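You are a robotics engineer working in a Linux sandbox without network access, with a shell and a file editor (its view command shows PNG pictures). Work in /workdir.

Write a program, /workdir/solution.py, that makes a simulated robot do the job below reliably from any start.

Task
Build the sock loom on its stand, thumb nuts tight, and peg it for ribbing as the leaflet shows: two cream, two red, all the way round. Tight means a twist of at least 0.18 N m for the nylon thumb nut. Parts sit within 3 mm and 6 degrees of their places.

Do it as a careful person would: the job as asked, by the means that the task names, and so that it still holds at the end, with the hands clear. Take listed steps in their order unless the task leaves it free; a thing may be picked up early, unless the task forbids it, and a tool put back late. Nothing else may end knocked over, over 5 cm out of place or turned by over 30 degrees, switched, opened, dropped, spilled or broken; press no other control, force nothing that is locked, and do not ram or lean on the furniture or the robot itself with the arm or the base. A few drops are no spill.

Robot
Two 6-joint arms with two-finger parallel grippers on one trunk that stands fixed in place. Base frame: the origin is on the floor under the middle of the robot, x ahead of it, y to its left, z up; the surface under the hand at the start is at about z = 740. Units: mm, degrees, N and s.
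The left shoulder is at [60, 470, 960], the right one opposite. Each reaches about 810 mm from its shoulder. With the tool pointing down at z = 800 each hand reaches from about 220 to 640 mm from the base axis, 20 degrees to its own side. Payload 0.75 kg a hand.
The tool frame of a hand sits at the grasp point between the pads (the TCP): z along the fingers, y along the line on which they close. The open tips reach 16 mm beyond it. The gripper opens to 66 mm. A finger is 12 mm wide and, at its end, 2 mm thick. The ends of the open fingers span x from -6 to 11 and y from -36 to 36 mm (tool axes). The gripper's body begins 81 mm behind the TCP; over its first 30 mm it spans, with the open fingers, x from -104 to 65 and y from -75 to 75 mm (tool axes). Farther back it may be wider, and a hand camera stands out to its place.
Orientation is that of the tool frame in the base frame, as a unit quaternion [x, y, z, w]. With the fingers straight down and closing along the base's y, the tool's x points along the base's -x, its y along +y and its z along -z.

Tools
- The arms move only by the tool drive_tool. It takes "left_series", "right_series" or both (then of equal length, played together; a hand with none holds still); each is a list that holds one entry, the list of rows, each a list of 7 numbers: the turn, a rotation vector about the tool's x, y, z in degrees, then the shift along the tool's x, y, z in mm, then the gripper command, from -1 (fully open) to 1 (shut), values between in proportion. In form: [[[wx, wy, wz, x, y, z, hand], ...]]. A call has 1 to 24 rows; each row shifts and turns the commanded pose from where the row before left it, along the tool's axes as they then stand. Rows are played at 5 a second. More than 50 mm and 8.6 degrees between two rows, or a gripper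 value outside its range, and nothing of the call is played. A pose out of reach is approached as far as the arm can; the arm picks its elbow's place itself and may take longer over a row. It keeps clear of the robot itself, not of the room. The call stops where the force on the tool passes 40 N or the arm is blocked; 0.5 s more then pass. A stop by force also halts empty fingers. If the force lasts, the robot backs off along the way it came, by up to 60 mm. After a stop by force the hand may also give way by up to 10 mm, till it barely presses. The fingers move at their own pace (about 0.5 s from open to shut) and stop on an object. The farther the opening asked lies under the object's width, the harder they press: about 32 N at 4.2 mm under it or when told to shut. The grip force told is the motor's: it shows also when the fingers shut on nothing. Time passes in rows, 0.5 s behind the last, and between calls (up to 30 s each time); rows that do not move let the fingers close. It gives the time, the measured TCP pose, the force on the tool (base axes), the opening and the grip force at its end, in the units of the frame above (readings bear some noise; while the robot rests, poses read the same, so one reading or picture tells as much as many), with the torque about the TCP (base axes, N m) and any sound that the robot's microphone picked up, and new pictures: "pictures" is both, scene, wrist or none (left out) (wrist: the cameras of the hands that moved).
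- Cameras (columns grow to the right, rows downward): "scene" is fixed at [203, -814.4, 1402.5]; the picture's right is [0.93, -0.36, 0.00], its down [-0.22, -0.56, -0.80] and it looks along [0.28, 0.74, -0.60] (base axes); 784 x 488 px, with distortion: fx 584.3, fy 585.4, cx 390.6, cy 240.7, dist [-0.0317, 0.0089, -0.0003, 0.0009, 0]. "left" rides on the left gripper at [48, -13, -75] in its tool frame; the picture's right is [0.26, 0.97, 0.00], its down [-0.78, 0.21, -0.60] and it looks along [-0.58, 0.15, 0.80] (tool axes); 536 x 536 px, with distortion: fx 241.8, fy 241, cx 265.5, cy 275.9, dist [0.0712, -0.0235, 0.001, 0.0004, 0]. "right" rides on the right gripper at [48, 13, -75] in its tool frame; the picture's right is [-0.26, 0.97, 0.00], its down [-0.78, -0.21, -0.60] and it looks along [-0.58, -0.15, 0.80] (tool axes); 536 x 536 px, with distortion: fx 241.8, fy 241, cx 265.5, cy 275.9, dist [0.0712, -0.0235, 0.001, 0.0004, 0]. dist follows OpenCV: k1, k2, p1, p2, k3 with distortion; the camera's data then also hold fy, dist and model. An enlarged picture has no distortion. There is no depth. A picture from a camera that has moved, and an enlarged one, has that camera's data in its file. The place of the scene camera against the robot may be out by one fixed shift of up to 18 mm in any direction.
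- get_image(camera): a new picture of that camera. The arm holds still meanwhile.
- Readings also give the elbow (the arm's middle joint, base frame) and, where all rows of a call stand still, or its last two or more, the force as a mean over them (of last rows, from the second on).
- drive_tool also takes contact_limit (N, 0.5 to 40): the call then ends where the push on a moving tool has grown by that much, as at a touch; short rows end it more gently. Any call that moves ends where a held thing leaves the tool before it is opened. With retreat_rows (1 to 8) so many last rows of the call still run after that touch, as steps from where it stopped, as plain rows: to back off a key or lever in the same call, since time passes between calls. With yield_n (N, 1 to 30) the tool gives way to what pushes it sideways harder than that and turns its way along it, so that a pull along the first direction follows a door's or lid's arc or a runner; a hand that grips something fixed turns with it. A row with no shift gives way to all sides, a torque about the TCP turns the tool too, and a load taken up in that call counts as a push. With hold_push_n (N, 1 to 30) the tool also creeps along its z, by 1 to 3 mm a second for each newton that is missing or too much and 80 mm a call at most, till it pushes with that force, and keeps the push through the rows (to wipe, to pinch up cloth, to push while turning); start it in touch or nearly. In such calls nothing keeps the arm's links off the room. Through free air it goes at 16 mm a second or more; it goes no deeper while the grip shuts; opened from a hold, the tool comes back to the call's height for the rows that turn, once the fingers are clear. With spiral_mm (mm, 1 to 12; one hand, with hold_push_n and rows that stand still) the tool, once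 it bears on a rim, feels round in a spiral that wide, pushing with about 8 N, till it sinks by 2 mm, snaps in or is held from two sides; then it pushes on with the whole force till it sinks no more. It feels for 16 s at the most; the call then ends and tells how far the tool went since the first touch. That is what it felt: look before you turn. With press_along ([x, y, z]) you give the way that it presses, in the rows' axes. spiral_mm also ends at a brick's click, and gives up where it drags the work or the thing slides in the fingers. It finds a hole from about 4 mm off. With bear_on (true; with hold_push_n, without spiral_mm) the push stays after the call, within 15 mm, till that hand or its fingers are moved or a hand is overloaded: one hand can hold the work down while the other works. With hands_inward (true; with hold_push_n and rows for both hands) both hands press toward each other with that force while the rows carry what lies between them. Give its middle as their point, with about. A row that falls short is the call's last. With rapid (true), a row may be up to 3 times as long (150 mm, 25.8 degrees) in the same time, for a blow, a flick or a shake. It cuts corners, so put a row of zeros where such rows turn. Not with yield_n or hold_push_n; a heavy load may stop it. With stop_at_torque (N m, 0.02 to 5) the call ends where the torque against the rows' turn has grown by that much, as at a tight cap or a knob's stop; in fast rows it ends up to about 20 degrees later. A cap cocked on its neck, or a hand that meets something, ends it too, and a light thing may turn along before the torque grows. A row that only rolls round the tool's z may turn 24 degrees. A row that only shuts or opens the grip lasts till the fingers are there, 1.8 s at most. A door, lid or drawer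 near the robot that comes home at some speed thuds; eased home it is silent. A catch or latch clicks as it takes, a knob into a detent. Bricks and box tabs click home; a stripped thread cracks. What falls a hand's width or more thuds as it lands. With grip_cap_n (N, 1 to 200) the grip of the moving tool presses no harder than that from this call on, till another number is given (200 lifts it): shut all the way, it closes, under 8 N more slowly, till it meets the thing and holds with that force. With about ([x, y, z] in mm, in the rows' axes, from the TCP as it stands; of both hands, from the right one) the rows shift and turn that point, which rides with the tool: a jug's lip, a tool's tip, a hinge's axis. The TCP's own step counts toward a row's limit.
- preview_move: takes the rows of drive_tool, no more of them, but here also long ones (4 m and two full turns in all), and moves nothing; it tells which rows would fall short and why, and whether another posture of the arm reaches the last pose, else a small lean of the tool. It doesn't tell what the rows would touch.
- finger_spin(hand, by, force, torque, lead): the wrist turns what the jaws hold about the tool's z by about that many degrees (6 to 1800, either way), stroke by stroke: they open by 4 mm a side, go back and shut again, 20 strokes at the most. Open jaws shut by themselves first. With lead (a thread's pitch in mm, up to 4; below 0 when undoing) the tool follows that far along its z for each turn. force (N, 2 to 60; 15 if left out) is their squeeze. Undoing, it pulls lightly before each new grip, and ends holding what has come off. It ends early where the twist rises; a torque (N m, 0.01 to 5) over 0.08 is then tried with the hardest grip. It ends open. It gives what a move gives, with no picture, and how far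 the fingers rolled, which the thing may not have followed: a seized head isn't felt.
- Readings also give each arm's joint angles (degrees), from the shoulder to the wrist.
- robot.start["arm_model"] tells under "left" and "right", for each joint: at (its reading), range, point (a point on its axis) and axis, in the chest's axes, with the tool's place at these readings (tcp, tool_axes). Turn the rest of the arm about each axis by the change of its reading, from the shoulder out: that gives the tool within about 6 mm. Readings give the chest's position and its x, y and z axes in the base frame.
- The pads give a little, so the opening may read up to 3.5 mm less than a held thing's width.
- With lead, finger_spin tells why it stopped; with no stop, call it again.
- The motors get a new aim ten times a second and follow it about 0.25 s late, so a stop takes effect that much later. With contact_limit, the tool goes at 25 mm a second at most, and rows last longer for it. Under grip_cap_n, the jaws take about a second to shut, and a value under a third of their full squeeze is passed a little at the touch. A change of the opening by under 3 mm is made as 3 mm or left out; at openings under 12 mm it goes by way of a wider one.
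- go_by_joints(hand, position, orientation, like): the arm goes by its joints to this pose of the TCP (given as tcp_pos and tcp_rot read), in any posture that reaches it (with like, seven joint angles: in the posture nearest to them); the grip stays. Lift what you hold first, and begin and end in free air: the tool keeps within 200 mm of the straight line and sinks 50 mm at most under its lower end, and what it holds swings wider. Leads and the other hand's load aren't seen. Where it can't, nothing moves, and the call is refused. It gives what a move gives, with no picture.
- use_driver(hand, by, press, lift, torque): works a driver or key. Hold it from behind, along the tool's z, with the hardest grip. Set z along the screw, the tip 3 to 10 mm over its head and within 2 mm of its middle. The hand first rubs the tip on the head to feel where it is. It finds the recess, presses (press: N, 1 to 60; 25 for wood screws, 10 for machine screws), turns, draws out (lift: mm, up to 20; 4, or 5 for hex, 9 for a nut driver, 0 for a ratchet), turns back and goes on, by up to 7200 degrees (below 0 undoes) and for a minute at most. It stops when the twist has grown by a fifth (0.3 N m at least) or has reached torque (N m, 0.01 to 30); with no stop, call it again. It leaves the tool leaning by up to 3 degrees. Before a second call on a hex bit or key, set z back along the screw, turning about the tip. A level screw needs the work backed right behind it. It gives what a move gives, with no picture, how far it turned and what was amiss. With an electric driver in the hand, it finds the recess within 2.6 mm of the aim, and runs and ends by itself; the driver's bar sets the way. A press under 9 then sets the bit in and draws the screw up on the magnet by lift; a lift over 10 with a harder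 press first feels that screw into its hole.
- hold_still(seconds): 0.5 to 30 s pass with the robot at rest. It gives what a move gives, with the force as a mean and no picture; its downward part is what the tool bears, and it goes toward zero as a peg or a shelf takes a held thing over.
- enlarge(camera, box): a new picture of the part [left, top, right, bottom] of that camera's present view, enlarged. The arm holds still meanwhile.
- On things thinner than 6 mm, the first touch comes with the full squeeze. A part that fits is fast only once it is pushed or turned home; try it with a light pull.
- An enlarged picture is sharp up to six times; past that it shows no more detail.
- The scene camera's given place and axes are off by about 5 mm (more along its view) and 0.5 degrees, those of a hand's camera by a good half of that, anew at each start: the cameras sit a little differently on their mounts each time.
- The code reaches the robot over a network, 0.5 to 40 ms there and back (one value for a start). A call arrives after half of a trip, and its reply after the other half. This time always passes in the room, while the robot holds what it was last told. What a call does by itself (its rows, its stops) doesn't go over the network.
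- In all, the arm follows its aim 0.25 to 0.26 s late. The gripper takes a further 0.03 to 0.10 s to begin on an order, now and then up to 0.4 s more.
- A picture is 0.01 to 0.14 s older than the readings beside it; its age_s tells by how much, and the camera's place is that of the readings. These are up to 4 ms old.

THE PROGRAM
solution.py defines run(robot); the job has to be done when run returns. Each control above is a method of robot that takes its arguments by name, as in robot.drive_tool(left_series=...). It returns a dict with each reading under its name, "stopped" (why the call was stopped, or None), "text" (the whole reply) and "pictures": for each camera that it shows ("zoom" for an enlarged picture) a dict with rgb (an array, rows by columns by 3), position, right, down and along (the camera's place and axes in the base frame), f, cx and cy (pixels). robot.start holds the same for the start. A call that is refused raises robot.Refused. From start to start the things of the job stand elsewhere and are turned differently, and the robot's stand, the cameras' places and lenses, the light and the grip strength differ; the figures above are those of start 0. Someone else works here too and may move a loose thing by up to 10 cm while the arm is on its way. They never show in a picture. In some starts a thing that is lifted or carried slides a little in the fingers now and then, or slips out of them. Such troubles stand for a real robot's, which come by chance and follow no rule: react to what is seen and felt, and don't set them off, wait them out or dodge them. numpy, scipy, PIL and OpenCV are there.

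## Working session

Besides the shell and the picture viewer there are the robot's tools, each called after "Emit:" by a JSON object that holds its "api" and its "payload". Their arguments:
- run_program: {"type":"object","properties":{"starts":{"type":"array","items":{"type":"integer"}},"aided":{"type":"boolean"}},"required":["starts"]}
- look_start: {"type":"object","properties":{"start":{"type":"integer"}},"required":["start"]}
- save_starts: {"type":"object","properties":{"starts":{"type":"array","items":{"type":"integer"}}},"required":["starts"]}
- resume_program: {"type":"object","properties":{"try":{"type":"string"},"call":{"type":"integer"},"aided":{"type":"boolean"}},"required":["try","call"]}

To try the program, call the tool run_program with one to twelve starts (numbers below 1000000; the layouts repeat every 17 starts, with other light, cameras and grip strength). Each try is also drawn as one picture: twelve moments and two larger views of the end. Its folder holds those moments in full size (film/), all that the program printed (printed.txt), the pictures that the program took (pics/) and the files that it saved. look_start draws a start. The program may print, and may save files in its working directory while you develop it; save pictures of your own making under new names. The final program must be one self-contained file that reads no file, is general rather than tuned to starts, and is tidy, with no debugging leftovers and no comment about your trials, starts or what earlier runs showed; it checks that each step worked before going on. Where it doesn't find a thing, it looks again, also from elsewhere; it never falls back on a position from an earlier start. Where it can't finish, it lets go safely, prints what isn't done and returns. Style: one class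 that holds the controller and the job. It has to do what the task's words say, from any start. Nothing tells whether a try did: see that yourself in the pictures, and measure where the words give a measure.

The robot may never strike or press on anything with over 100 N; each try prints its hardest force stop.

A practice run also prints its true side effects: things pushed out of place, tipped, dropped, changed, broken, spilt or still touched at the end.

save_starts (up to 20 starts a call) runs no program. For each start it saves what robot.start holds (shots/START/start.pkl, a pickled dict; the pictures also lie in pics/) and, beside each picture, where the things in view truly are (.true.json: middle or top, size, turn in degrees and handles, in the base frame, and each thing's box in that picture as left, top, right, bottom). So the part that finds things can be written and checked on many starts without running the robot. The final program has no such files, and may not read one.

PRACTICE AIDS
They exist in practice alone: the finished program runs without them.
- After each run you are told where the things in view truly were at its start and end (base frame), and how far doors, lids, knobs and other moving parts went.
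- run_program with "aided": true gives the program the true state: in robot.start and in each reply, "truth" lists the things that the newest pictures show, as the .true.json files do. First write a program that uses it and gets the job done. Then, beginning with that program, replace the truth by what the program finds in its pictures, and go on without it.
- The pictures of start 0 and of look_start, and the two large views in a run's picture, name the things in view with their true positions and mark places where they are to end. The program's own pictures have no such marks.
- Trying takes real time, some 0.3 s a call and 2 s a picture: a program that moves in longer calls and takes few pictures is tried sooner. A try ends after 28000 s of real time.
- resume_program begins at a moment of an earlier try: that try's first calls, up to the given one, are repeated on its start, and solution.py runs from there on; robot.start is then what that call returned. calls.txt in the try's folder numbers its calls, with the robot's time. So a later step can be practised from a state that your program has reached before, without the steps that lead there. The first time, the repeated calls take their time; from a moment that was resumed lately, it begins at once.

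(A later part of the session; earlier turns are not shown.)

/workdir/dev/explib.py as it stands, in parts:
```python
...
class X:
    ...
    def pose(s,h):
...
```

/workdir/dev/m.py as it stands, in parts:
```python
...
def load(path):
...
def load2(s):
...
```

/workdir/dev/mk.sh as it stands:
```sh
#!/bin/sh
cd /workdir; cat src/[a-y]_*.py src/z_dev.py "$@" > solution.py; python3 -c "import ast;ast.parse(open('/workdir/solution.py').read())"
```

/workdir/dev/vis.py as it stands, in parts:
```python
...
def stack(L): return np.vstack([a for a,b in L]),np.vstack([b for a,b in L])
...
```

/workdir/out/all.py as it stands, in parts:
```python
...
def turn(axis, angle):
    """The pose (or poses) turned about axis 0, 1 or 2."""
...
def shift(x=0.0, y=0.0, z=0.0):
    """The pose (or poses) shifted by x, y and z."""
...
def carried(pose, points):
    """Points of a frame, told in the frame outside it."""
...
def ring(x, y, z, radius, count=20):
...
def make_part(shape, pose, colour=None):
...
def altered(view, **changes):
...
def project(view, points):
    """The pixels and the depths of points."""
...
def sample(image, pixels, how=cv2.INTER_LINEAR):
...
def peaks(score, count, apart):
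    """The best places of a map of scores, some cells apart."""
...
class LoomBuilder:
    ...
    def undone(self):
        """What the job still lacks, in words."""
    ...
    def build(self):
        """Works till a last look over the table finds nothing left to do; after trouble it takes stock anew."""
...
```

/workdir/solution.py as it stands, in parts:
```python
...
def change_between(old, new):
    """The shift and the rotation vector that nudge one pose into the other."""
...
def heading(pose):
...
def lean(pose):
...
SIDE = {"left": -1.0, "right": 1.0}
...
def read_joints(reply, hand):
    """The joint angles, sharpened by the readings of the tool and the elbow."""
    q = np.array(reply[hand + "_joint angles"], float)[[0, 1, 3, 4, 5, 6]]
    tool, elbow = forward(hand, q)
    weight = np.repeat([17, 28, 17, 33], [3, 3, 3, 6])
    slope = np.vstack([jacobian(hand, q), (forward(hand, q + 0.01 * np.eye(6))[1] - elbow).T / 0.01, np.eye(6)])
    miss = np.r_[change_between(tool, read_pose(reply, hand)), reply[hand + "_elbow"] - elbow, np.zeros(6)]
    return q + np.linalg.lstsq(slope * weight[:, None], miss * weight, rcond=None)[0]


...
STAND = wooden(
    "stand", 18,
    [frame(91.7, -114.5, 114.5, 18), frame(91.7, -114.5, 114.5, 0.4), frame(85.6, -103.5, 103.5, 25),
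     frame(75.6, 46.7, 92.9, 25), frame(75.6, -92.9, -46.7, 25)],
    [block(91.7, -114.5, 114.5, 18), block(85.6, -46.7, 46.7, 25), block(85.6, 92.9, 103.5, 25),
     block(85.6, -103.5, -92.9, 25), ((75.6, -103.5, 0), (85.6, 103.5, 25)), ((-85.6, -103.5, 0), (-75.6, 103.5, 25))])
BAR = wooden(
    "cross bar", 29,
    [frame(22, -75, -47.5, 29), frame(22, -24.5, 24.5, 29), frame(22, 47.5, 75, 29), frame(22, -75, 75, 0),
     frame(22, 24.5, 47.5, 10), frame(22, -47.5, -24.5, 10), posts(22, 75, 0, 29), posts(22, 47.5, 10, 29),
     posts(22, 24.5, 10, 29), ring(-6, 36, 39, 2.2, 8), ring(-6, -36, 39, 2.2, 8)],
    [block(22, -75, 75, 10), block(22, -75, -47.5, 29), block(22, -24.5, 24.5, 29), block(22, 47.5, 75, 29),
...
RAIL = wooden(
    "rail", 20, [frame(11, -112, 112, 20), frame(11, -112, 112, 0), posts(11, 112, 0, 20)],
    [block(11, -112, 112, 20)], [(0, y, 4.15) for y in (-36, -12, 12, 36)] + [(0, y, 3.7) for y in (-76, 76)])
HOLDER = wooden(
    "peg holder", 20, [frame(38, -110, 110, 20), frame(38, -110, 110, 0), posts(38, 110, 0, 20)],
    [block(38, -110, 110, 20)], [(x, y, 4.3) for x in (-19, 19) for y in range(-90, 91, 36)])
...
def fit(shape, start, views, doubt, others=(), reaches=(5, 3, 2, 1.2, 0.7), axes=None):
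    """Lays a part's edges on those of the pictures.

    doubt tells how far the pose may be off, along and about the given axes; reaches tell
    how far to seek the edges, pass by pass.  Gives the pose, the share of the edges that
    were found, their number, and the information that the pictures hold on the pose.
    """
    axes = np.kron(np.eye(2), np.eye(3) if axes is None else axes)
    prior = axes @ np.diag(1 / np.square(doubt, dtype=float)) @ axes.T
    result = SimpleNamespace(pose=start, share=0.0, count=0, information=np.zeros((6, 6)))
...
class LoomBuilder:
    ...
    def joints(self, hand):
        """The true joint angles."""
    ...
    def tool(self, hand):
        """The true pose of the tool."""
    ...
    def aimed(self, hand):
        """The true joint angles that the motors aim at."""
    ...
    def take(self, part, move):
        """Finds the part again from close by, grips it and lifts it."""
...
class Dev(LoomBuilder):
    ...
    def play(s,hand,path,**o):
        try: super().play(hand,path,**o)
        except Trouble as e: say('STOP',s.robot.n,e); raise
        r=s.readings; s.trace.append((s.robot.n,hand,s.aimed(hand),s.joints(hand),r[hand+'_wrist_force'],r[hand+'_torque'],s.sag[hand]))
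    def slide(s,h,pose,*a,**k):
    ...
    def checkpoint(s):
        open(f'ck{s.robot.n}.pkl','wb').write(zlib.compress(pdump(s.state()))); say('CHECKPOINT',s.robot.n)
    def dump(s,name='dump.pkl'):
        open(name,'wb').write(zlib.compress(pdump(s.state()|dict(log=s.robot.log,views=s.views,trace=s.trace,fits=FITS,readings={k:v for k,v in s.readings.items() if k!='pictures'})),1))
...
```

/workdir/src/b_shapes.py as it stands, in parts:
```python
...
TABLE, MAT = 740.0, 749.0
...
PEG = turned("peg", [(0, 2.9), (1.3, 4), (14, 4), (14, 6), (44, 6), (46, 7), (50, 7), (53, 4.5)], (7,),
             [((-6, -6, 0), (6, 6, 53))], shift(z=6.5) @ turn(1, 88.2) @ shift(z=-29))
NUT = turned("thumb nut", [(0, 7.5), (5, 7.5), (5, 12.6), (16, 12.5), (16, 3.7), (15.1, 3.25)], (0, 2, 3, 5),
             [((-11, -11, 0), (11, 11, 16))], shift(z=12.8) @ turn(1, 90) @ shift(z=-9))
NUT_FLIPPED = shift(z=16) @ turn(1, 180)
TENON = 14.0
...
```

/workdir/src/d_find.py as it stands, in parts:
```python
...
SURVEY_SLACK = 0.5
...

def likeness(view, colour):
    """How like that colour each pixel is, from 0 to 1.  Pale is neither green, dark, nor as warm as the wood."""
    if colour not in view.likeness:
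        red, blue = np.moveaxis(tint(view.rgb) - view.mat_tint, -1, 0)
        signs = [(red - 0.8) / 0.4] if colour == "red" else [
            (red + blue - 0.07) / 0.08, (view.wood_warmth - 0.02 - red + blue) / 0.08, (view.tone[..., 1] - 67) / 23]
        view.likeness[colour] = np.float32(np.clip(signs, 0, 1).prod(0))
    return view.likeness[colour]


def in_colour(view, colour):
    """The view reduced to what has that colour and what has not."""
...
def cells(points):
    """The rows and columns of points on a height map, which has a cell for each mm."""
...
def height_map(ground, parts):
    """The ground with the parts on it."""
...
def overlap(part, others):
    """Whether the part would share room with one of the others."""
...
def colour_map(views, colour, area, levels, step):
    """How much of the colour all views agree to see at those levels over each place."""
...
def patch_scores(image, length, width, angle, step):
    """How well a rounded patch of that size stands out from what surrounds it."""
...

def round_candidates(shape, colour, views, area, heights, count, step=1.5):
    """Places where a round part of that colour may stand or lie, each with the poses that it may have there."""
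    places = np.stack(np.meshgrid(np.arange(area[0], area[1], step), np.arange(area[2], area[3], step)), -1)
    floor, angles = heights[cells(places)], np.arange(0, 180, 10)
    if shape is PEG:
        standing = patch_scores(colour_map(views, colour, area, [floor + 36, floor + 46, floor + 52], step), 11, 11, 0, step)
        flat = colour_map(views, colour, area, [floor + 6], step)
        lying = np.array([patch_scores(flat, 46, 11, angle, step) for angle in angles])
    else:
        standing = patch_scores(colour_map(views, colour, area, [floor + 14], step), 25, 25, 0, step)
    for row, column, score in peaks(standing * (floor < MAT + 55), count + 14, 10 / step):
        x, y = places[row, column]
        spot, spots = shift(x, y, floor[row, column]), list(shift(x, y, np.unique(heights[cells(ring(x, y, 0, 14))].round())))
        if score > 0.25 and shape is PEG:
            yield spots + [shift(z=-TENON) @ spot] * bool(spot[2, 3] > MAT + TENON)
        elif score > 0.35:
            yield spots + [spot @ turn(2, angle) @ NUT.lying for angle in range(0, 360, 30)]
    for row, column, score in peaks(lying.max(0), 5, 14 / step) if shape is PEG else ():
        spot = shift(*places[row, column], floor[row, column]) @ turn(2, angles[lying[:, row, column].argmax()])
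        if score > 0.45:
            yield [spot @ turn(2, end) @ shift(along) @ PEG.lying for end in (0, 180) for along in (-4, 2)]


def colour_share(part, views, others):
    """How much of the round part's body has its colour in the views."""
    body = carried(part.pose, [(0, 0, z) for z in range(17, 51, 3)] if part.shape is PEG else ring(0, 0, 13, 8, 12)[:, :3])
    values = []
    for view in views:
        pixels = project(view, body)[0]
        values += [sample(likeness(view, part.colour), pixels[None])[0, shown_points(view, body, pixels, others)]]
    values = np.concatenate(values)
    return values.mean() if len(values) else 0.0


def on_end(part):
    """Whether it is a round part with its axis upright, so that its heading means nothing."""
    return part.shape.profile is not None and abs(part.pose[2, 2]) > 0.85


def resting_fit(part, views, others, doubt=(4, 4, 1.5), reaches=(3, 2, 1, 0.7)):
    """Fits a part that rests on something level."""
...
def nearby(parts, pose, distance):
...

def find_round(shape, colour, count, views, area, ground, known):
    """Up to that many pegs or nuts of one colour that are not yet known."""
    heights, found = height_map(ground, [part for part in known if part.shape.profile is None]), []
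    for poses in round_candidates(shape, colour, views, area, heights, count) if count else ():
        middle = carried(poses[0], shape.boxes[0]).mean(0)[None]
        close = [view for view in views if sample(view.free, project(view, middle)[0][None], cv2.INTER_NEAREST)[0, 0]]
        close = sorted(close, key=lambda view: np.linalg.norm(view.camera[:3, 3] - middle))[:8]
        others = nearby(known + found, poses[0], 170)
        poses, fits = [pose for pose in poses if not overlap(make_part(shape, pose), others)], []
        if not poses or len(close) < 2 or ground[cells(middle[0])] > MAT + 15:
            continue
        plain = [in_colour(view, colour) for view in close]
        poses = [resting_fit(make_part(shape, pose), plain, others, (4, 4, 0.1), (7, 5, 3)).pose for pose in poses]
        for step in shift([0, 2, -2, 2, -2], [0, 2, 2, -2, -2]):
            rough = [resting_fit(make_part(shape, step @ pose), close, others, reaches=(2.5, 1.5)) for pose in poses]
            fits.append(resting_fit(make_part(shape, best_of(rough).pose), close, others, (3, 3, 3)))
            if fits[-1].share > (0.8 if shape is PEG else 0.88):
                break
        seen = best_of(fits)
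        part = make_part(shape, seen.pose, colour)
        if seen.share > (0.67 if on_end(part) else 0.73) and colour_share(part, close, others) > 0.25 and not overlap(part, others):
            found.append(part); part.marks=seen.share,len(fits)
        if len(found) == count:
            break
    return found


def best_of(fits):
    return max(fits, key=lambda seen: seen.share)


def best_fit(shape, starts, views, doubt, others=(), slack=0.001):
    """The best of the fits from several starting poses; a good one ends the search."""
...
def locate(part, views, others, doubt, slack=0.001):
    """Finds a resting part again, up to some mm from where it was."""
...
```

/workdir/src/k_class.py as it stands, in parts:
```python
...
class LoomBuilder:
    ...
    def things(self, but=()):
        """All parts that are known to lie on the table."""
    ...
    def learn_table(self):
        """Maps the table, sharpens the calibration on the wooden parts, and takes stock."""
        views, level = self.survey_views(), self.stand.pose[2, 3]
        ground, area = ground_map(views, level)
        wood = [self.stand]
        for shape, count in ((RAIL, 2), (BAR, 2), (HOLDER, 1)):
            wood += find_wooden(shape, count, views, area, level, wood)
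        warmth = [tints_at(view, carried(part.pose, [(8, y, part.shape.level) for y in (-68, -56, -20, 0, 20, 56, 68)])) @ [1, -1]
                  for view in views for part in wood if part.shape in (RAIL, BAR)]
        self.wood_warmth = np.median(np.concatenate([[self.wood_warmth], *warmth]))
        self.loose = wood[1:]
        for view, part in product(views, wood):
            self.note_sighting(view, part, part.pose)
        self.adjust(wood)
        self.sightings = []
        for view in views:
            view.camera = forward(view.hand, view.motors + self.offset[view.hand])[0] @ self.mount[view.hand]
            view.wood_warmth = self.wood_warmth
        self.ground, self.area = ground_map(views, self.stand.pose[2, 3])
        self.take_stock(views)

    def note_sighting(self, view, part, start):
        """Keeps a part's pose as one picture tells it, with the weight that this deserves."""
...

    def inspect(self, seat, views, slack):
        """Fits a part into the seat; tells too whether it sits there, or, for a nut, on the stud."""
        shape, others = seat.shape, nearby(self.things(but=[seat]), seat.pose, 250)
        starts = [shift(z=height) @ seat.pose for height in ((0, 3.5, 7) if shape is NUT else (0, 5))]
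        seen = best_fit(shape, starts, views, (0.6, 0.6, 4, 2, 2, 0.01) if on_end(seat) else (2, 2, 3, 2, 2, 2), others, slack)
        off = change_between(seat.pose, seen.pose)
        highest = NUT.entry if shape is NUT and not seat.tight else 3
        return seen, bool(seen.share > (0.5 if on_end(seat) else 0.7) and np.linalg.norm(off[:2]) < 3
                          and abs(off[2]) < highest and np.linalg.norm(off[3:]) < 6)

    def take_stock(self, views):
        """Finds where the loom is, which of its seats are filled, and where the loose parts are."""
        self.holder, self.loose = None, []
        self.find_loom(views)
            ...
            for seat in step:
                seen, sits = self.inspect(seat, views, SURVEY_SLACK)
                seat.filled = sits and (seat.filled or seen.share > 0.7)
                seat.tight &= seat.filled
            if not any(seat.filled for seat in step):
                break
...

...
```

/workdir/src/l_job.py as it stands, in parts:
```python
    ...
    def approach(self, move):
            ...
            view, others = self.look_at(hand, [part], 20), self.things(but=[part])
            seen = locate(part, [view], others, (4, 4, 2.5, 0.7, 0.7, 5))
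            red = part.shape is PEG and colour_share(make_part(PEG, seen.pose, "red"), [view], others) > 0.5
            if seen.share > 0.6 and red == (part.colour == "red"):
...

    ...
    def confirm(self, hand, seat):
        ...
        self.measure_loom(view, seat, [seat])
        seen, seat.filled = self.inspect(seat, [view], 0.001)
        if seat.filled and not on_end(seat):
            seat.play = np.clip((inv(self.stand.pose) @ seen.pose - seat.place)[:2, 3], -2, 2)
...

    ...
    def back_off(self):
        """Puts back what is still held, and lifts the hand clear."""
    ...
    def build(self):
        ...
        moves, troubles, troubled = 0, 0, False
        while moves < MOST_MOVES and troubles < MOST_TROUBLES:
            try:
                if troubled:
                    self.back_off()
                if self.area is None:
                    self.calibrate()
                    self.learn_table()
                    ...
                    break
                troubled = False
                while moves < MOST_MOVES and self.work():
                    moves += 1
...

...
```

View /workdir/out/a.png

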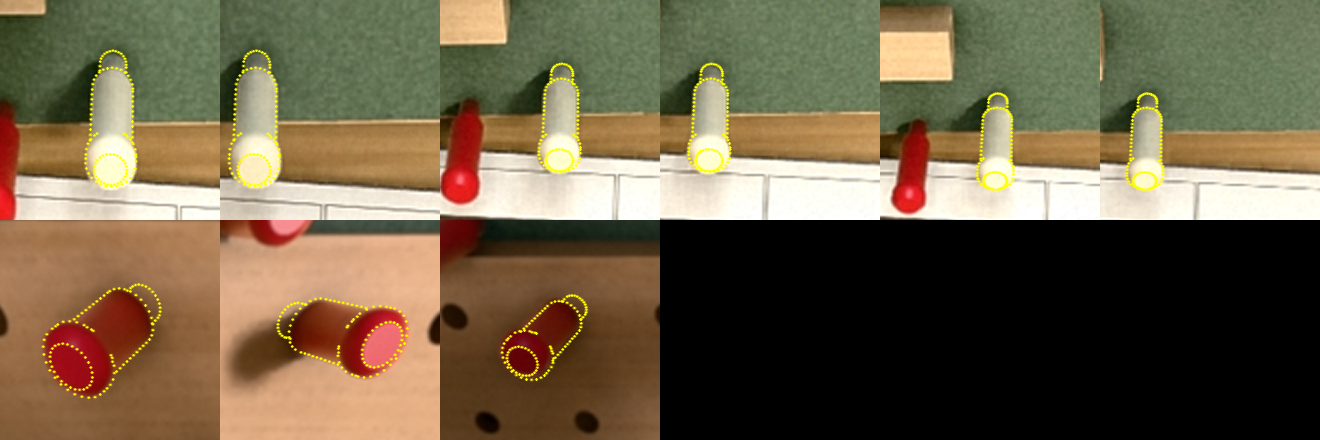

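```bash
cd /workdir; python3 - <<'E'
s=open('src/d_find.py').read()
a=s.index('def round_candidates'); b=s.index('def colour_share')
s=s[:a]+'''def round_candidates(shape, colour, views, area, heights, count, step=1.5):
    """Places where a round part of that colour may stand or lie, each with its score and the poses that it may have."""
    places = np.stack(np.meshgrid(np.arange(area[0], area[1], step), np.arange(area[2], area[3], step)), -1)
    floor, angles = heights[cells(places)], np.arange(0, 180, 10)
    size, least, bands = (11, 0.25, ((36, 46, 52), (20, 28, 36))) if shape is PEG else (25, 0.35, ((14,),))
    for band in bands:
        standing = patch_scores(colour_map(views, colour, area, [floor + z for z in band], step), size, size, 0, step)
        for row, column, score in peaks(standing * (floor < MAT + 55), count + 10, 10 / step):
            x, y = places[row, column]
            spot, poses = shift(x, y, floor[row, column]), list(shift(x, y, np.unique(heights[cells(ring(x, y, 0, 14))].round())))
            if shape is NUT:
                poses += [spot @ turn(2, angle) @ NUT.lying for angle in range(0, 360, 30)]
            elif spot[2, 3] > MAT + TENON:
                poses += [shift(z=-TENON) @ spot]
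            if score > least:
                yield score, poses
    if shape is PEG:
        flat = colour_map(views, colour, area, [floor + 6], step)
        lying = np.array([patch_scores(flat, 46, 11, angle, step) for angle in angles])
        for row, column, score in peaks(lying.max(0) * (floor < MAT + 55), count + 3, 14 / step):
            spot = shift(*places[row, column], floor[row, column]) @ turn(2, angles[lying[:, row, column].argmax()])
            if score > 0.45:
                yield score - 0.2, [spot @ turn(2, end) @ shift(along) @ PEG.lying for end in (0, 180) for along in (-4, 2)]


'''+s[b:]
a=s.index('def find_round'); b=s.index('def best_of')
s=s[:a]+'''def find_round(shape, colour, count, views, area, ground, known):
    """Up to that many pegs or nuts of one colour that are not yet known."""
    heights, found = height_map(ground, [part for part in known if part.shape.profile is None]), []
    candidates = round_candidates(shape, colour, views, area, heights, count) if count else ()
    for _, poses in sorted(candidates, key=lambda candidate: -candidate[0]):
        middle = carried(poses[0], shape.boxes[0]).mean(0)[None]
        close = [view for view in views if sample(view.free, project(view, middle)[0][None], cv2.INTER_NEAREST)[0, 0]]
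        close = sorted(close, key=lambda view: np.linalg.norm(view.camera[:3, 3] - middle))[:8]
        others = nearby(known + found, poses[0], 170)
        poses = [pose for pose in poses if not overlap(make_part(shape, pose), others)]
        if len(found) < count and poses and len(close) > 1 and ground[cells(middle[0])] < MAT + 15:
            part, share = examine(make_part(shape, None, colour), poses, close, others)
            if share > (0.66 if on_end(part) else 0.73) and colour_share(part, close, others) > 0.25 and not overlap(part, others):
                found.append(part); part.marks=share,0
    return found


def examine(part, poses, views, others):
    """The round part in the likeliest of these resting poses, and the share of its edges that then show."""
    plain, fits = [in_colour(view, part.colour) for view in views], []
    poses = [resting_fit(altered(part, pose=pose), plain, others, (4, 4, 0.1), (7, 5, 3)).pose for pose in poses]
    for step in shift([0, 2, -2, 2, -2], [0, 2, 2, -2, -2]):
        rough = [resting_fit(altered(part, pose=step @ pose), views, others, reaches=(2.5, 1.5)) for pose in poses]
        best = np.argmax([seen.share for seen in rough])
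        fits.append(resting_fit(altered(part, pose=rough[best].pose), views, others, (3, 3, 3)))
        fits[-1].pose[2, 3] = poses[best][2, 3]
        if fits[-1].share > (0.78 if part.shape is PEG else 0.88):
            break
    return altered(part, pose=best_of(fits).pose), best_of(fits).share


'''+s[b:]
open('src/d_find.py','w').write(s)
s=open('src/l_job.py').read()
s=s.replace("""            seen = locate(part, [view], others, (4, 4, 2.5, 0.7, 0.7, 5))
""","""            guesses = [part] + [altered(part, pose=planned @ NUT_FLIPPED)] * (part.shape is NUT and on_end(part))
            seen = best_of([locate(guess, [view], others, (4, 4, 2.5, 0.7, 0.7, 5)) for guess in guesses])
""")
open('src/l_job.py','w').write(s)
s=open('src/d_find.py').read()
s=s.replace("    return part.shape.profile is not None and abs(part.pose[2, 2]) > 0.85","    return part.shape.profile is not None and bool(abs(part.pose[2, 2]) > 0.85)")
open('src/d_find.py','w').write(s)
E
export OMP_NUM_THREADS=1 OPENBLAS_NUM_THREADS=1; ( (python3 dev/c8.py 0 1 2 3 4 5; python3 dev/d4.py 0 1 2 3 4 5) > out/s1.txt 2>&1 &  (python3 dev/c8.py 7 8 9 10 11 16; python3 dev/d4.py 7 8 9 10 11 16) > out/s2.txt 2>&1; wait); cat out/s1.txt out/s2.txt | sed 's/,0:/:/g' | cut -c1-420
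```

```text
0 6 | 6 80:0z0 77:1z0 84:0z1 85:0z1 81:0z1 88:0z1 | 6 82:0z1 86:0z1 86:0z1 90:0z1 84:0z1 84:0z1 | 4 89:?0 94:?1 93:?1 92:?1 26
1 6 | 6 84:1z-1 86:1z-1 82:1z-1 82:0z-0 89:0z-1 87:0z-0 | 6 80:1z-1 84:0z-0 81:0z-0 78:0z1 81:0z-0 80:0z-0 | 4 89:?1 95:?1 97:?0 95:?1 26
2 6 | 6 82:0z0 79:0z1 75:0z1 83:1z0 78:0z1 82:0z1 | 6 79:0z1 87:0z1 87:1z1 85:1z1 84:1z1 82:0z1 | 4 97:?0 98:?0 98:?0 97:?1 24
3 6 | 6 82:0z0 84:0z0 90:0z1 85:1z0 82:0z0 87:0z0 | 6 77:0z1 81:1z1 85:0z1 78:1z1 83:1z0 85:1z1 | 4 86:?0 79:?1 91:?0 93:?0 28
4 6 | 6 80:1z-0 79:1z-0 84:0z-0 75:1z-0 82:0z-0 84:0z-0 | 6 82:1z-0 95:L0z0 78:0z-0 78:0z-0 82:0z-0 85:0z-0 | 4 95:?0 97:?1 98:?0 99:?0 26
5 6 | 6 83:1z1 82:1z0 82:0z0 88:1z0 80:0z0 85:0z0 | 6 84:0z1 78:0z0 83:0z1 85:0z1 84:0z1 79:L0z-1 | 4 96:?1 98:?1 95:?0 97:?1 24
0: | l10/15 l24/0>M r10/0 | r16/30 r15/15 | l10/14 l17/0>M r9/15 l9/1 l18/44 Tl2:130 Tr1:150 Tl0:280 Tr0:280 | r11/30 r16/31 r9/15 r9/0 r9/15 r11/15 | r11/31 r10/15 r12/30 r12/30 r9/15 r9/0 9
1: | l9/0 l10/15 | r19/45 r16/30 | l8/0 l11/15 l8/1 l9/14 Tl0:280 Tr2:120 Tl0:280 Tr0:280 | l11/30 r22/0>H l12/30 r9/15 r9/15 r11/30 r16/30 | r11/30 r12/30 r18/45 r21/45 r10/15 r11/15 14
2: | l10/0 l23/30>M r10/15 | r23/1>M l14/30 r13/15 | l9/15 l19/0>M r11/30 l8/0 l12/30 Tl2:140 Tr2:110 Tl0:280 Tr0:280 | r14/30 r39/45>L l18/43 r9/15 r9/15 r10/30 r15/30 | r12/30 r12/30 r15/46 r21/45 r10/15 r11/15 14
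3: | l9/0 l15/30 | r13/30 r11/1 | l8/0 l13/30 l8/0 l11/16 Tl0:280 Tr0:280 Tl0:280 Tr0:280 | r10/30 l14/30 r9/15 r9/0 r9/15 r12/15 | r11/15 r9/15 r12/30 r12/30 r9/15 r9/0 9
4: | l9/0 l10/15 | r19/0>M l9/0 r20/15>M l9/0 | l8/0 l11/30 l8/0 l9/16 Tl0:280 Tr2:130 Tl0:280 Tr0:280 | r13/30 r22/0>H l12/30 r9/15 r9/15 r11/30 r33/2>L l18/43 | r11/30 r14/30 r17/45 r21/45 r10/15 r11/15 16
5: | l9/0 l15/30 | r13/30 r10/15 | l8/1 l14/30 l8/0 l11/15 Tl0:280 Tr0:280 Tl0:280 Tr0:280 | r12/30 l15/45 r9/15 r9/0 r9/15 r46/30>L l18/43 | r11/15 r9/15 r12/30 r12/30 r9/15 r9/1 8
7 6 | 6 83:0z-0 78:1z-0 82:0z-0 71:0z-0 73:1z-0 72:0z-0 | 6 76:0z-0 79:0z-0 81:0z-0 80:1z2 78:0z-0 78:0z-0 | 4 85:?0 94:?1 94:?1 98:?1 28
8 6 | 6 73:0z-0 69:1z-0 69:1z-0 75:0z-0 75:0z-0 68:1z2 | 6 80:0z-0 96:L1z-1 80:0z-0 78:0z-0 81:0z-0 89:L0z-1 | 4 87:?1 92:?0 96:?1 96:?0 27
9 6 | 6 87:0z-1 87:1z-1 83:0z-0 82:0z-0 84:0z-0 85:0z1 | 6 84:0z-0 78:0z-0 79:0z-0 84:0z-0 82:0z-0 81:0z-0 | 4 94:?1 97:?1 98:?1 98:?1 26
10 6 | 6 80:0z-0 78:1z-0 77:1z-0 78:1z2 73:1z-0 76:1z-0 | 6 78:0z-1 70:1z-0 81:1z-0 78:1z-0 81:1z-0 76:1z-0 | 4 98:?1 99:?1 91:L?89 98:?1 30
11 6 | 6 71:1z-1 78:1z-0 77:0z-0 73:1z-0 78:1z-0 82:L0z-0 | 6 83:0z-0 82:0z-0 84:0z-0 85:0z-0 78:0z-0 90:L1z-0 | 4 98:?0 98:?0 97:?0 99:?1 26
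16 6 | 6 79:1z0 80:0z1 72:1z0 85:0z0 76:0z0 80:L0z-1 | 6 82:0z1 80:0z0 84:0z1 83:0z0 79:0z1 84:0z1 | 4 97:?1 98:?1 98:?1 98:?1 25
7: | l9/0 l10/15 | r17/30 r14/15 | l8/0 l10/16 l8/1 l9/16 Tl0:280 Tr2:130 Tl0:280 Tr0:280 | r14/30 r21/0>H l11/30 r9/15 r9/15 r12/30 r15/30 | r11/30 r12/31 r17/45 r21/45 r10/15 r11/15 13
8: | l9/0 l9/1 | r18/1>M l9/0 r25/30>M l9/0 | l8/1 l9/15 l8/0 l8/1 Tl0:280 Tl1:170 Tl0:280 Tl0:280 | l9/15 r20/0>H l10/15 r10/30 r11/30 r29/1>L r15/43 r33/2>L l18/43 | r16/44 r16/30 l14/30 r20/0>H l10/15 r12/29 r14/30 17
9: | l9/0 l21/30>M r9/0 | r9/1 r9/1 | l8/1 l16/44 l8/1 l13/30 Tl0:280 Tr0:280 Tl0:280 Tr0:280 | r9/15 r10/15 r8/0 r8/0 r8/0 r8/0 | r8/0 r9/15 r10/15 r9/15 r8/1 r9/1 10
10: | l9/0 l16/30 | r13/30 r10/15 | l8/1 l15/30 l8/1 l35/31>L r19/46 Tl0:280 Tr0:280 Tl0:280 Tr0:280 | r10/30 r14/29 r9/15 r8/0 r9/15 r11/15 | r10/15 r9/15 r12/30 r12/30 r9/14 r9/0 8
11: | l9/0 l20/0>M r10/0 | r10/15 r9/1 | l9/15 l16/1>M r8/0 l8/0 l13/30 Tl0:280 Tr0:280 Tl0:280 Tr0:280 | r9/15 r12/15 r8/0 r8/0 r8/0 r32/2>L l18/43 | r9/15 r9/15 r11/15 r10/16 r9/2 r35/1>L r20/43 16
16: | l10/0 l18/0>M r10/15 | r9/1 r21/15>M r8/0 | l9/14 l16/1>M r8/0 l8/1 l18/46 Tr1:160 Tr0:280 Tr0:280 Tr0:280 | r8/0 r8/0 r8/0 r8/0 r8/0 r8/0 | r8/0 r8/0 r9/0 r9/0 r8/1 r35/1>L l21/43 16
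```

```bash
cd /workdir; ls runs/021_start3 runs/021_start3/pics | head -30; ls runs/021_start3/pics | wc -l; du -sh runs; df -h /workdir | tail -1; head -5 runs/021_start3/calls.txt; sed -i 's/; part.marks=share,0//' src/d_find.py
cat > src/z_dev.py <<'E'


import pickle, time, base64, zlib, traceback, io
np.set_printoptions(precision=2,suppress=True,linewidth=170)
class Spy:
    def __init__(s,robot,n=0): s._r=robot; s.start=robot.start; s.Refused=robot.Refused; s.log=[]; s.n=n
    def __getattr__(s,name):
        f=getattr(s._r,name)
        def g(**k):
            try: r=f(**k)
            finally: s.n+=1
            s.log.append(dict(n=s.n,name=name,res={a:b for a,b in r.items() if a not in('pictures','text')}))
            more=[l for l in r.get('text','').split('\n') if any(w in l.lower() for w in('sound','thud','click','crack','heard'))]
            if more: say(s.n,'SOUND',more)
            return r
        return g
LOG=open('log.txt','w')
def say(*a): print(*a,file=LOG,flush=True)
SHAPES={s.name:s for s in (STAND,BAR,RAIL,HOLDER,PEG,NUT)}
class Pk(pickle.Pickler):
    def persistent_id(s,o): return o.name if any(o is v for v in SHAPES.values()) else None
class Un(pickle.Unpickler):
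    def persistent_load(s,n): return SHAPES[n]
def pdump(o):
    f=io.BytesIO(); Pk(f).dump(o); return f.getvalue()
def pload(b): return Un(io.BytesIO(b)).load()
FITS=[]
_best_fit=best_fit
def best_fit(shape,starts,views,doubt,others=(),slack=0.001):
    r=_best_fit(shape,starts,views,doubt,others,slack); ch=change_between(starts[0],r.pose); held=views[0].free is views[0].between
    say(f'    fit {"held " if held else ""}{shape.name} v{views[0].n}{"+"*(len(views)>1)} {r.share:.2f}/{r.count}',np.round(ch,1))
    T=views[0].toolpose if held else np.eye(4)
    if len(views)==1: FITS.append((views[0].n,shape,T@starts[0],T@r.pose,[make_part(o.shape,o.pose) for o in others],doubt,held or None))
    return r
_Trouble=Trouble
class Trouble(_Trouble):
    def __init__(s,m): super().__init__(m); say('TROUBLE',m,'<',' < '.join(f.name for f in traceback.extract_stack()[-2:-9:-1]))
def pp(p): return f'{p.shape.name[:4]}{"R" if p.colour=="red" else ""}({p.pose[0,3]:.0f},{p.pose[1,3]:.0f},{p.pose[2,3]:.0f})'+(f'L{lean(p.pose):.0f}' if lean(p.pose)>5 else '')
class Dev(LoomBuilder):
    def __init__(s,robot,state=None,n=0):
        if state is None: super().__init__(Spy(robot))
        else:
            super().__init__(SimpleNamespace(start=dict(robot.start,pictures={h:dict(position=[0,0,0],right=[1,0,0],down=[0,1,0],along=[0,0,1],f=1,cx=1,cy=1) for h in SIDE})))
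            st=pload(zlib.decompress(base64.b85decode(state))); vars(s).update(st)
            s.robot=Spy(robot,st.get('ncall',n)); s.readings=robot.start
        s.views=[]; s.trace=[]; s.quiet=False
    def look(s,hand,box):
        v=super().look(hand,box); v.truth=s.robot.log[-1]['res'].get('truth'); v.n=s.robot.n; v.toolpose=s.tool(hand)
        s.views.append(SimpleNamespace(**{k:a for k,a in vars(v).items() if k not in('tone','likeness','rgb','free','between')},tool=s.tool(hand),width=s.readings[hand+'_width'],
            png=cv2.imencode('.jpg',v.rgb,[cv2.IMWRITE_JPEG_QUALITY,96,cv2.IMWRITE_JPEG_SAMPLING_FACTOR,cv2.IMWRITE_JPEG_SAMPLING_FACTOR_444])[1])); return v
    def play(s,hand,path,**o):
        try: super().play(hand,path,**o)
        except _Trouble as e: say('STOP',s.robot.n,s.readings.get('text','')[-300:].replace('\n',' | ')); raise
        r=s.readings; s.trace.append((s.robot.n,hand,s.aimed(hand),s.joints(hand),r[hand+'_wrist_force'],r[hand+'_torque'],s.sag[hand]))
    def slide(s,h,pose,*a,**k):
        super().slide(h,pose,*a,**k)
        if not s.quiet: s.tell(h,'slide',pose)
    def tell(s,h,tag,target=None):
        r=s.readings
        say(f'  {s.robot.n} {tag} z={s.tool(h)[2,3]:.1f} F',np.round(r[h+'_wrist_force']),'w',r[h+'_width'],'' if target is None else np.round(change_between(target,s.tool(h)),1))
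    def choose(s,seats):
        m=super().choose(seats)
        say(f'MOVE n={s.robot.n} t={s.readings["time"]:.0f}',pp(m.part),'->','seat' if m.seat.in_loom else 'rest',m.seat.pose[:3,3].round(),m.hand,round(m.cost,1),'tilt',round(180-lean(m.part.pose@m.take)),round(180-lean(m.seat.pose@m.leave)),'grip',m.take[:3,3].round()); return m
    def off_seat(s,h,seat):
        r=super().off_seat(h,seat); say('    off',np.round(r,1)); return r
    def measure_held(s,h,v):
        p=s.held.pose; super().measure_held(h,v); say('    held',len(s.held.views),np.round(change_between(p,s.held.pose),1))
    def swing(s,h,pose,hold,a,b,learn=0.0):
        t=super().swing(h,pose,hold,a,b,learn)
        if s.quiet and b>a: s.tw.append(round(t*100))
        elif s.quiet: say(f'  {s.robot.n} stroke z={pose[2,3]-s.nutz:.1f}',*s.tw); s.tw=[]
        return t
    def tighten(s,seat):
        say(f'TIGHTEN n={s.robot.n} t={s.readings["time"]:.0f}',seat.pose[:3,3].round()); s.quiet=True; s.tw=[]; s.nutz=seat.pose[2,3]
        try: super().tighten(seat)
        finally: s.quiet=False; say('  LAST',s.busy,*s.tw)
    def confirm(s,h,seat):
        super().confirm(h,seat); say('  CONFIRM',seat.filled)
    def adjust(s,parts):
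        super().adjust(parts); say('ADJUST',len(s.sightings),s.offset,pp(s.stand))
    def take_stock(s,views):
        t=time.time(); super().take_stock(views)
        say(f'STOCK n={s.robot.n} t={s.readings["time"]:.0f} cpu={time.time()-t:.0f}',' '.join(''.join('T' if x.tight else 'x' if x.filled else '.' for x in st) for st in s.steps),pp(s.stand),round(heading(s.stand.pose),1),s.holder and pp(s.holder),len(s.loose),*map(pp,s.loose))
    def work(s):
        s.checkpoint(); return super().work()
    def state(s): return {k:a for k,a in vars(s).items() if k not in('robot','views','trace','readings')}|dict(ncall=s.robot.n)
    def checkpoint(s):
        open(f'ck{s.robot.n}.pkl','wb').write(zlib.compress(pdump(s.state())))
    def dump(s,name='dump.pkl'):
        s.held=None
        open(name,'wb').write(zlib.compress(pdump(s.state()|dict(log=s.robot.log,views=s.views,trace=s.trace,fits=FITS,readings={k:v for k,v in s.readings.items() if k!='pictures'})),1))
def run(robot):
    b=Dev(robot,globals().get('STATE')); t=time.time()
    try: b.build()
    except Exception: say('CRASH',traceback.format_exc()); print('CRASH')
    finally: say(f'END n={b.robot.n} t={b.readings["time"]:.0f} real={time.time()-t:.0f}',b.undone()); b.dump()
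E
dev/mk.sh; python3 -m pyflakes solution.py 2>&1 | head
```

```text
runs/021_start3:
calls.txt
ck540.pkl
ck552.pkl
ck585.pkl
ck594.pkl
ck606.pkl
dump.pkl
film
film.png
log.txt
pics
printed.txt
solution.py

runs/021_start3/pics:
360_zoom.json
360_zoom.png
365_zoom.json
365_zoom.png
373_zoom.json
373_zoom.png
375_zoom.json
375_zoom.png
386_zoom.json
386_zoom.png
418_zoom.json
418_zoom.png
447_zoom.json
447_zoom.png
48
1.6G	runs
/dev/vda        252G  3.1G   79G   4% /
1 2.8 s drive_tool
2 4.5 s drive_tool
3 7.6 s drive_tool
4 7.6 s enlarge
5 9.7 s drive_tool
python3.13: No module named pyflakes
```

```bash
cd /workdir; python3 - <<'E'
s=open('src/k_class.py').read()
s=s.replace("for view in views for part in wood if part.shape in (RAIL, BAR)]","for view in views for part in wood[1:] if part.shape is not HOLDER]")
a=s.index('    def inspect'); b=s.index('    def take_stock')
s=s[:a]+'''    def inspect(self, seat, views, slack=0.001):
        """Sees whether a part sits in the seat, or a nut on its stud; gives the fit."""
        shape, others = seat.shape, nearby(self.things(but=[seat]), seat.pose, 250)
        starts = [shift(z=height) @ seat.pose for height in ((0, 3.5, 7) if shape is NUT else (0, 5))]
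        seen = best_fit(shape, starts, views, (0.6, 0.6, 4, 2, 2, 0.01) if on_end(seat) else (2, 2, 3, 2, 2, 2), others, slack)
        off = change_between(seat.pose, seen.pose)
        seat.filled = bool(seen.share > (0.5 if seat.filled and on_end(seat) else 0.7) and np.linalg.norm(off[:2]) < 3
                           and -3 < off[2] < (NUT.entry + 1 if shape is NUT else 3) and np.linalg.norm(off[3:]) < 6)
        seat.tight = seat.tight and seat.filled and off[2] < 3
        return seen

'''+s[b:]
s=s.replace('''                seen, sits = self.inspect(seat, views, SURVEY_SLACK)
                seat.filled = sits and (seat.filled or seen.share > 0.7)
                seat.tight &= seat.filled
''','''                self.inspect(seat, views, SURVEY_SLACK)
''')
open('src/k_class.py','w').write(s)
s=open('src/l_job.py').read()
s=s.replace('''        seen, seat.filled = self.inspect(seat, [view], 0.001)
''','''        seat.filled = True
        seen = self.inspect(seat, [view])
''')
s=s.replace('''                    self.back_off()
                if self.area''','''                    self.back_off()
                    troubled = False
                if self.area''').replace('''                troubled = False
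                while moves''','''                while moves''')
open('src/l_job.py','w').write(s)
E
dev/mk.sh; cat > dev/t1.py <<'E'
exec(open('/workdir/dev/m.py').read())
s=int(sys.argv[1]); D=load2(s)
b=LoomBuilder(SimpleNamespace(start=pickle.load(open(f'/workdir/shots/{s}/start.pkl','rb'))))
b.mount,b.offset=D.mount,D.offset; b.stand.pose=D.stand.pose; b.sightings=[]
for v in D.views[:D.nsurvey]: b.note_sighting(v,b.stand,b.stand.pose)
b.survey_views=lambda: D.V
t=time.time(); b.learn_table(); print(time.time()-t,b.wood_warmth,len(b.loose),b.offset,D.offset,b.undone())
E
python3 dev/t1.py 3
python3 - <<'E'
import ast,builtins
src=open('/workdir/solution.py').read(); tree=ast.parse(src)
defined=set(dir(builtins))
for n in ast.walk(tree):
    if isinstance(n,(ast.FunctionDef,ast.ClassDef)): defined.add(n.name)
    elif isinstance(n,ast.Name) and isinstance(n.ctx,ast.Store): defined.add(n.id)
    elif isinstance(n,ast.arg): defined.add(n.arg)
    elif isinstance(n,ast.alias): defined.add((n.asname or n.name).split('.')[0])
    elif isinstance(n,ast.ExceptHandler): defined.add(n.name)
print({n.id for n in ast.walk(tree) if isinstance(n,ast.Name) and n.id not in defined})
meth={n.name for n in ast.walk(tree) if isinstance(n,ast.FunctionDef)}|{n.attr for n in ast.walk(tree) if isinstance(n,ast.Attribute) and isinstance(n.ctx,ast.Store)}
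print({n.attr for n in ast.walk(tree) if isinstance(n,ast.Attribute) and isinstance(n.value,ast.Name) and n.value.id=='self' and n.attr not in meth})
E
```

```text
39.938955307006836 0.3372567743062973 20 {'left': array([-0.93, -0.07, -0.48,  2.49,  1.64, -2.75]), 'right': array([ 0.49,  0.05,  0.16, -1.35, -0.1 , -4.32])} {'left': array([-0.93, -0.07, -0.48,  2.49,  1.64, -2.75]), 'right': array([ 0.49,  0.05,  0.16, -1.35, -0.1 , -4.32])} ['a cross bar is not in place (2x)', 'a rail is not in place (2x)', 'a thumb nut is not in place (4x)', 'a peg is not in place (6x)', 'a red peg is not in place (6x)']
set()
set()
```

```bash
cd /workdir && ls src dev | head -80 && wc -l src/*.py solution.py
```

```text
dev:
a1.py
a10.py
a11.py
a12.py
a2.py
a3.py
a4.py
a5.py
a6.py
a7.py
a8.py
a9.py
b1.py
b10.py
b11.py
b12.py
b13.py
b14.py
b15.py
b2.py
b3.py
b4.py
b5.py
b6.py
b7.py
b8.py
b9.py
c1.py
c2.py
c3.py
c4.py
c5.py
c6.py
c7.py
c8.py
c9.py
d1.py
d2.py
d3.py
d4.py
d5.py
d6.py
d7.py
d8.py
e1.py
e2.py
e3.py
e4.py
explib.py
f1.py
f2.py
f3.py
f4.py
f5.py
f6.py
f7.py
f8.py
f9.py
h.py
kin.py
m.py
mk.sh
mont.py
montage.py
sf.py
st.py
state.py
t1.py
truth.py
vis.py
x1.py
x2.py
x3.py
x4.py
x5.py
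xl.py

src:
a_head.py
   138 src/a_head.py
   120 src/b_shapes.py
   167 src/c_see.py
   226 src/d_find.py
   116 src/e_plan.py
   396 src/k_class.py
   271 src/l_job.py
     4 src/y_run.py
    96 src/z_dev.py
  1534 solution.py
  3068 total
```

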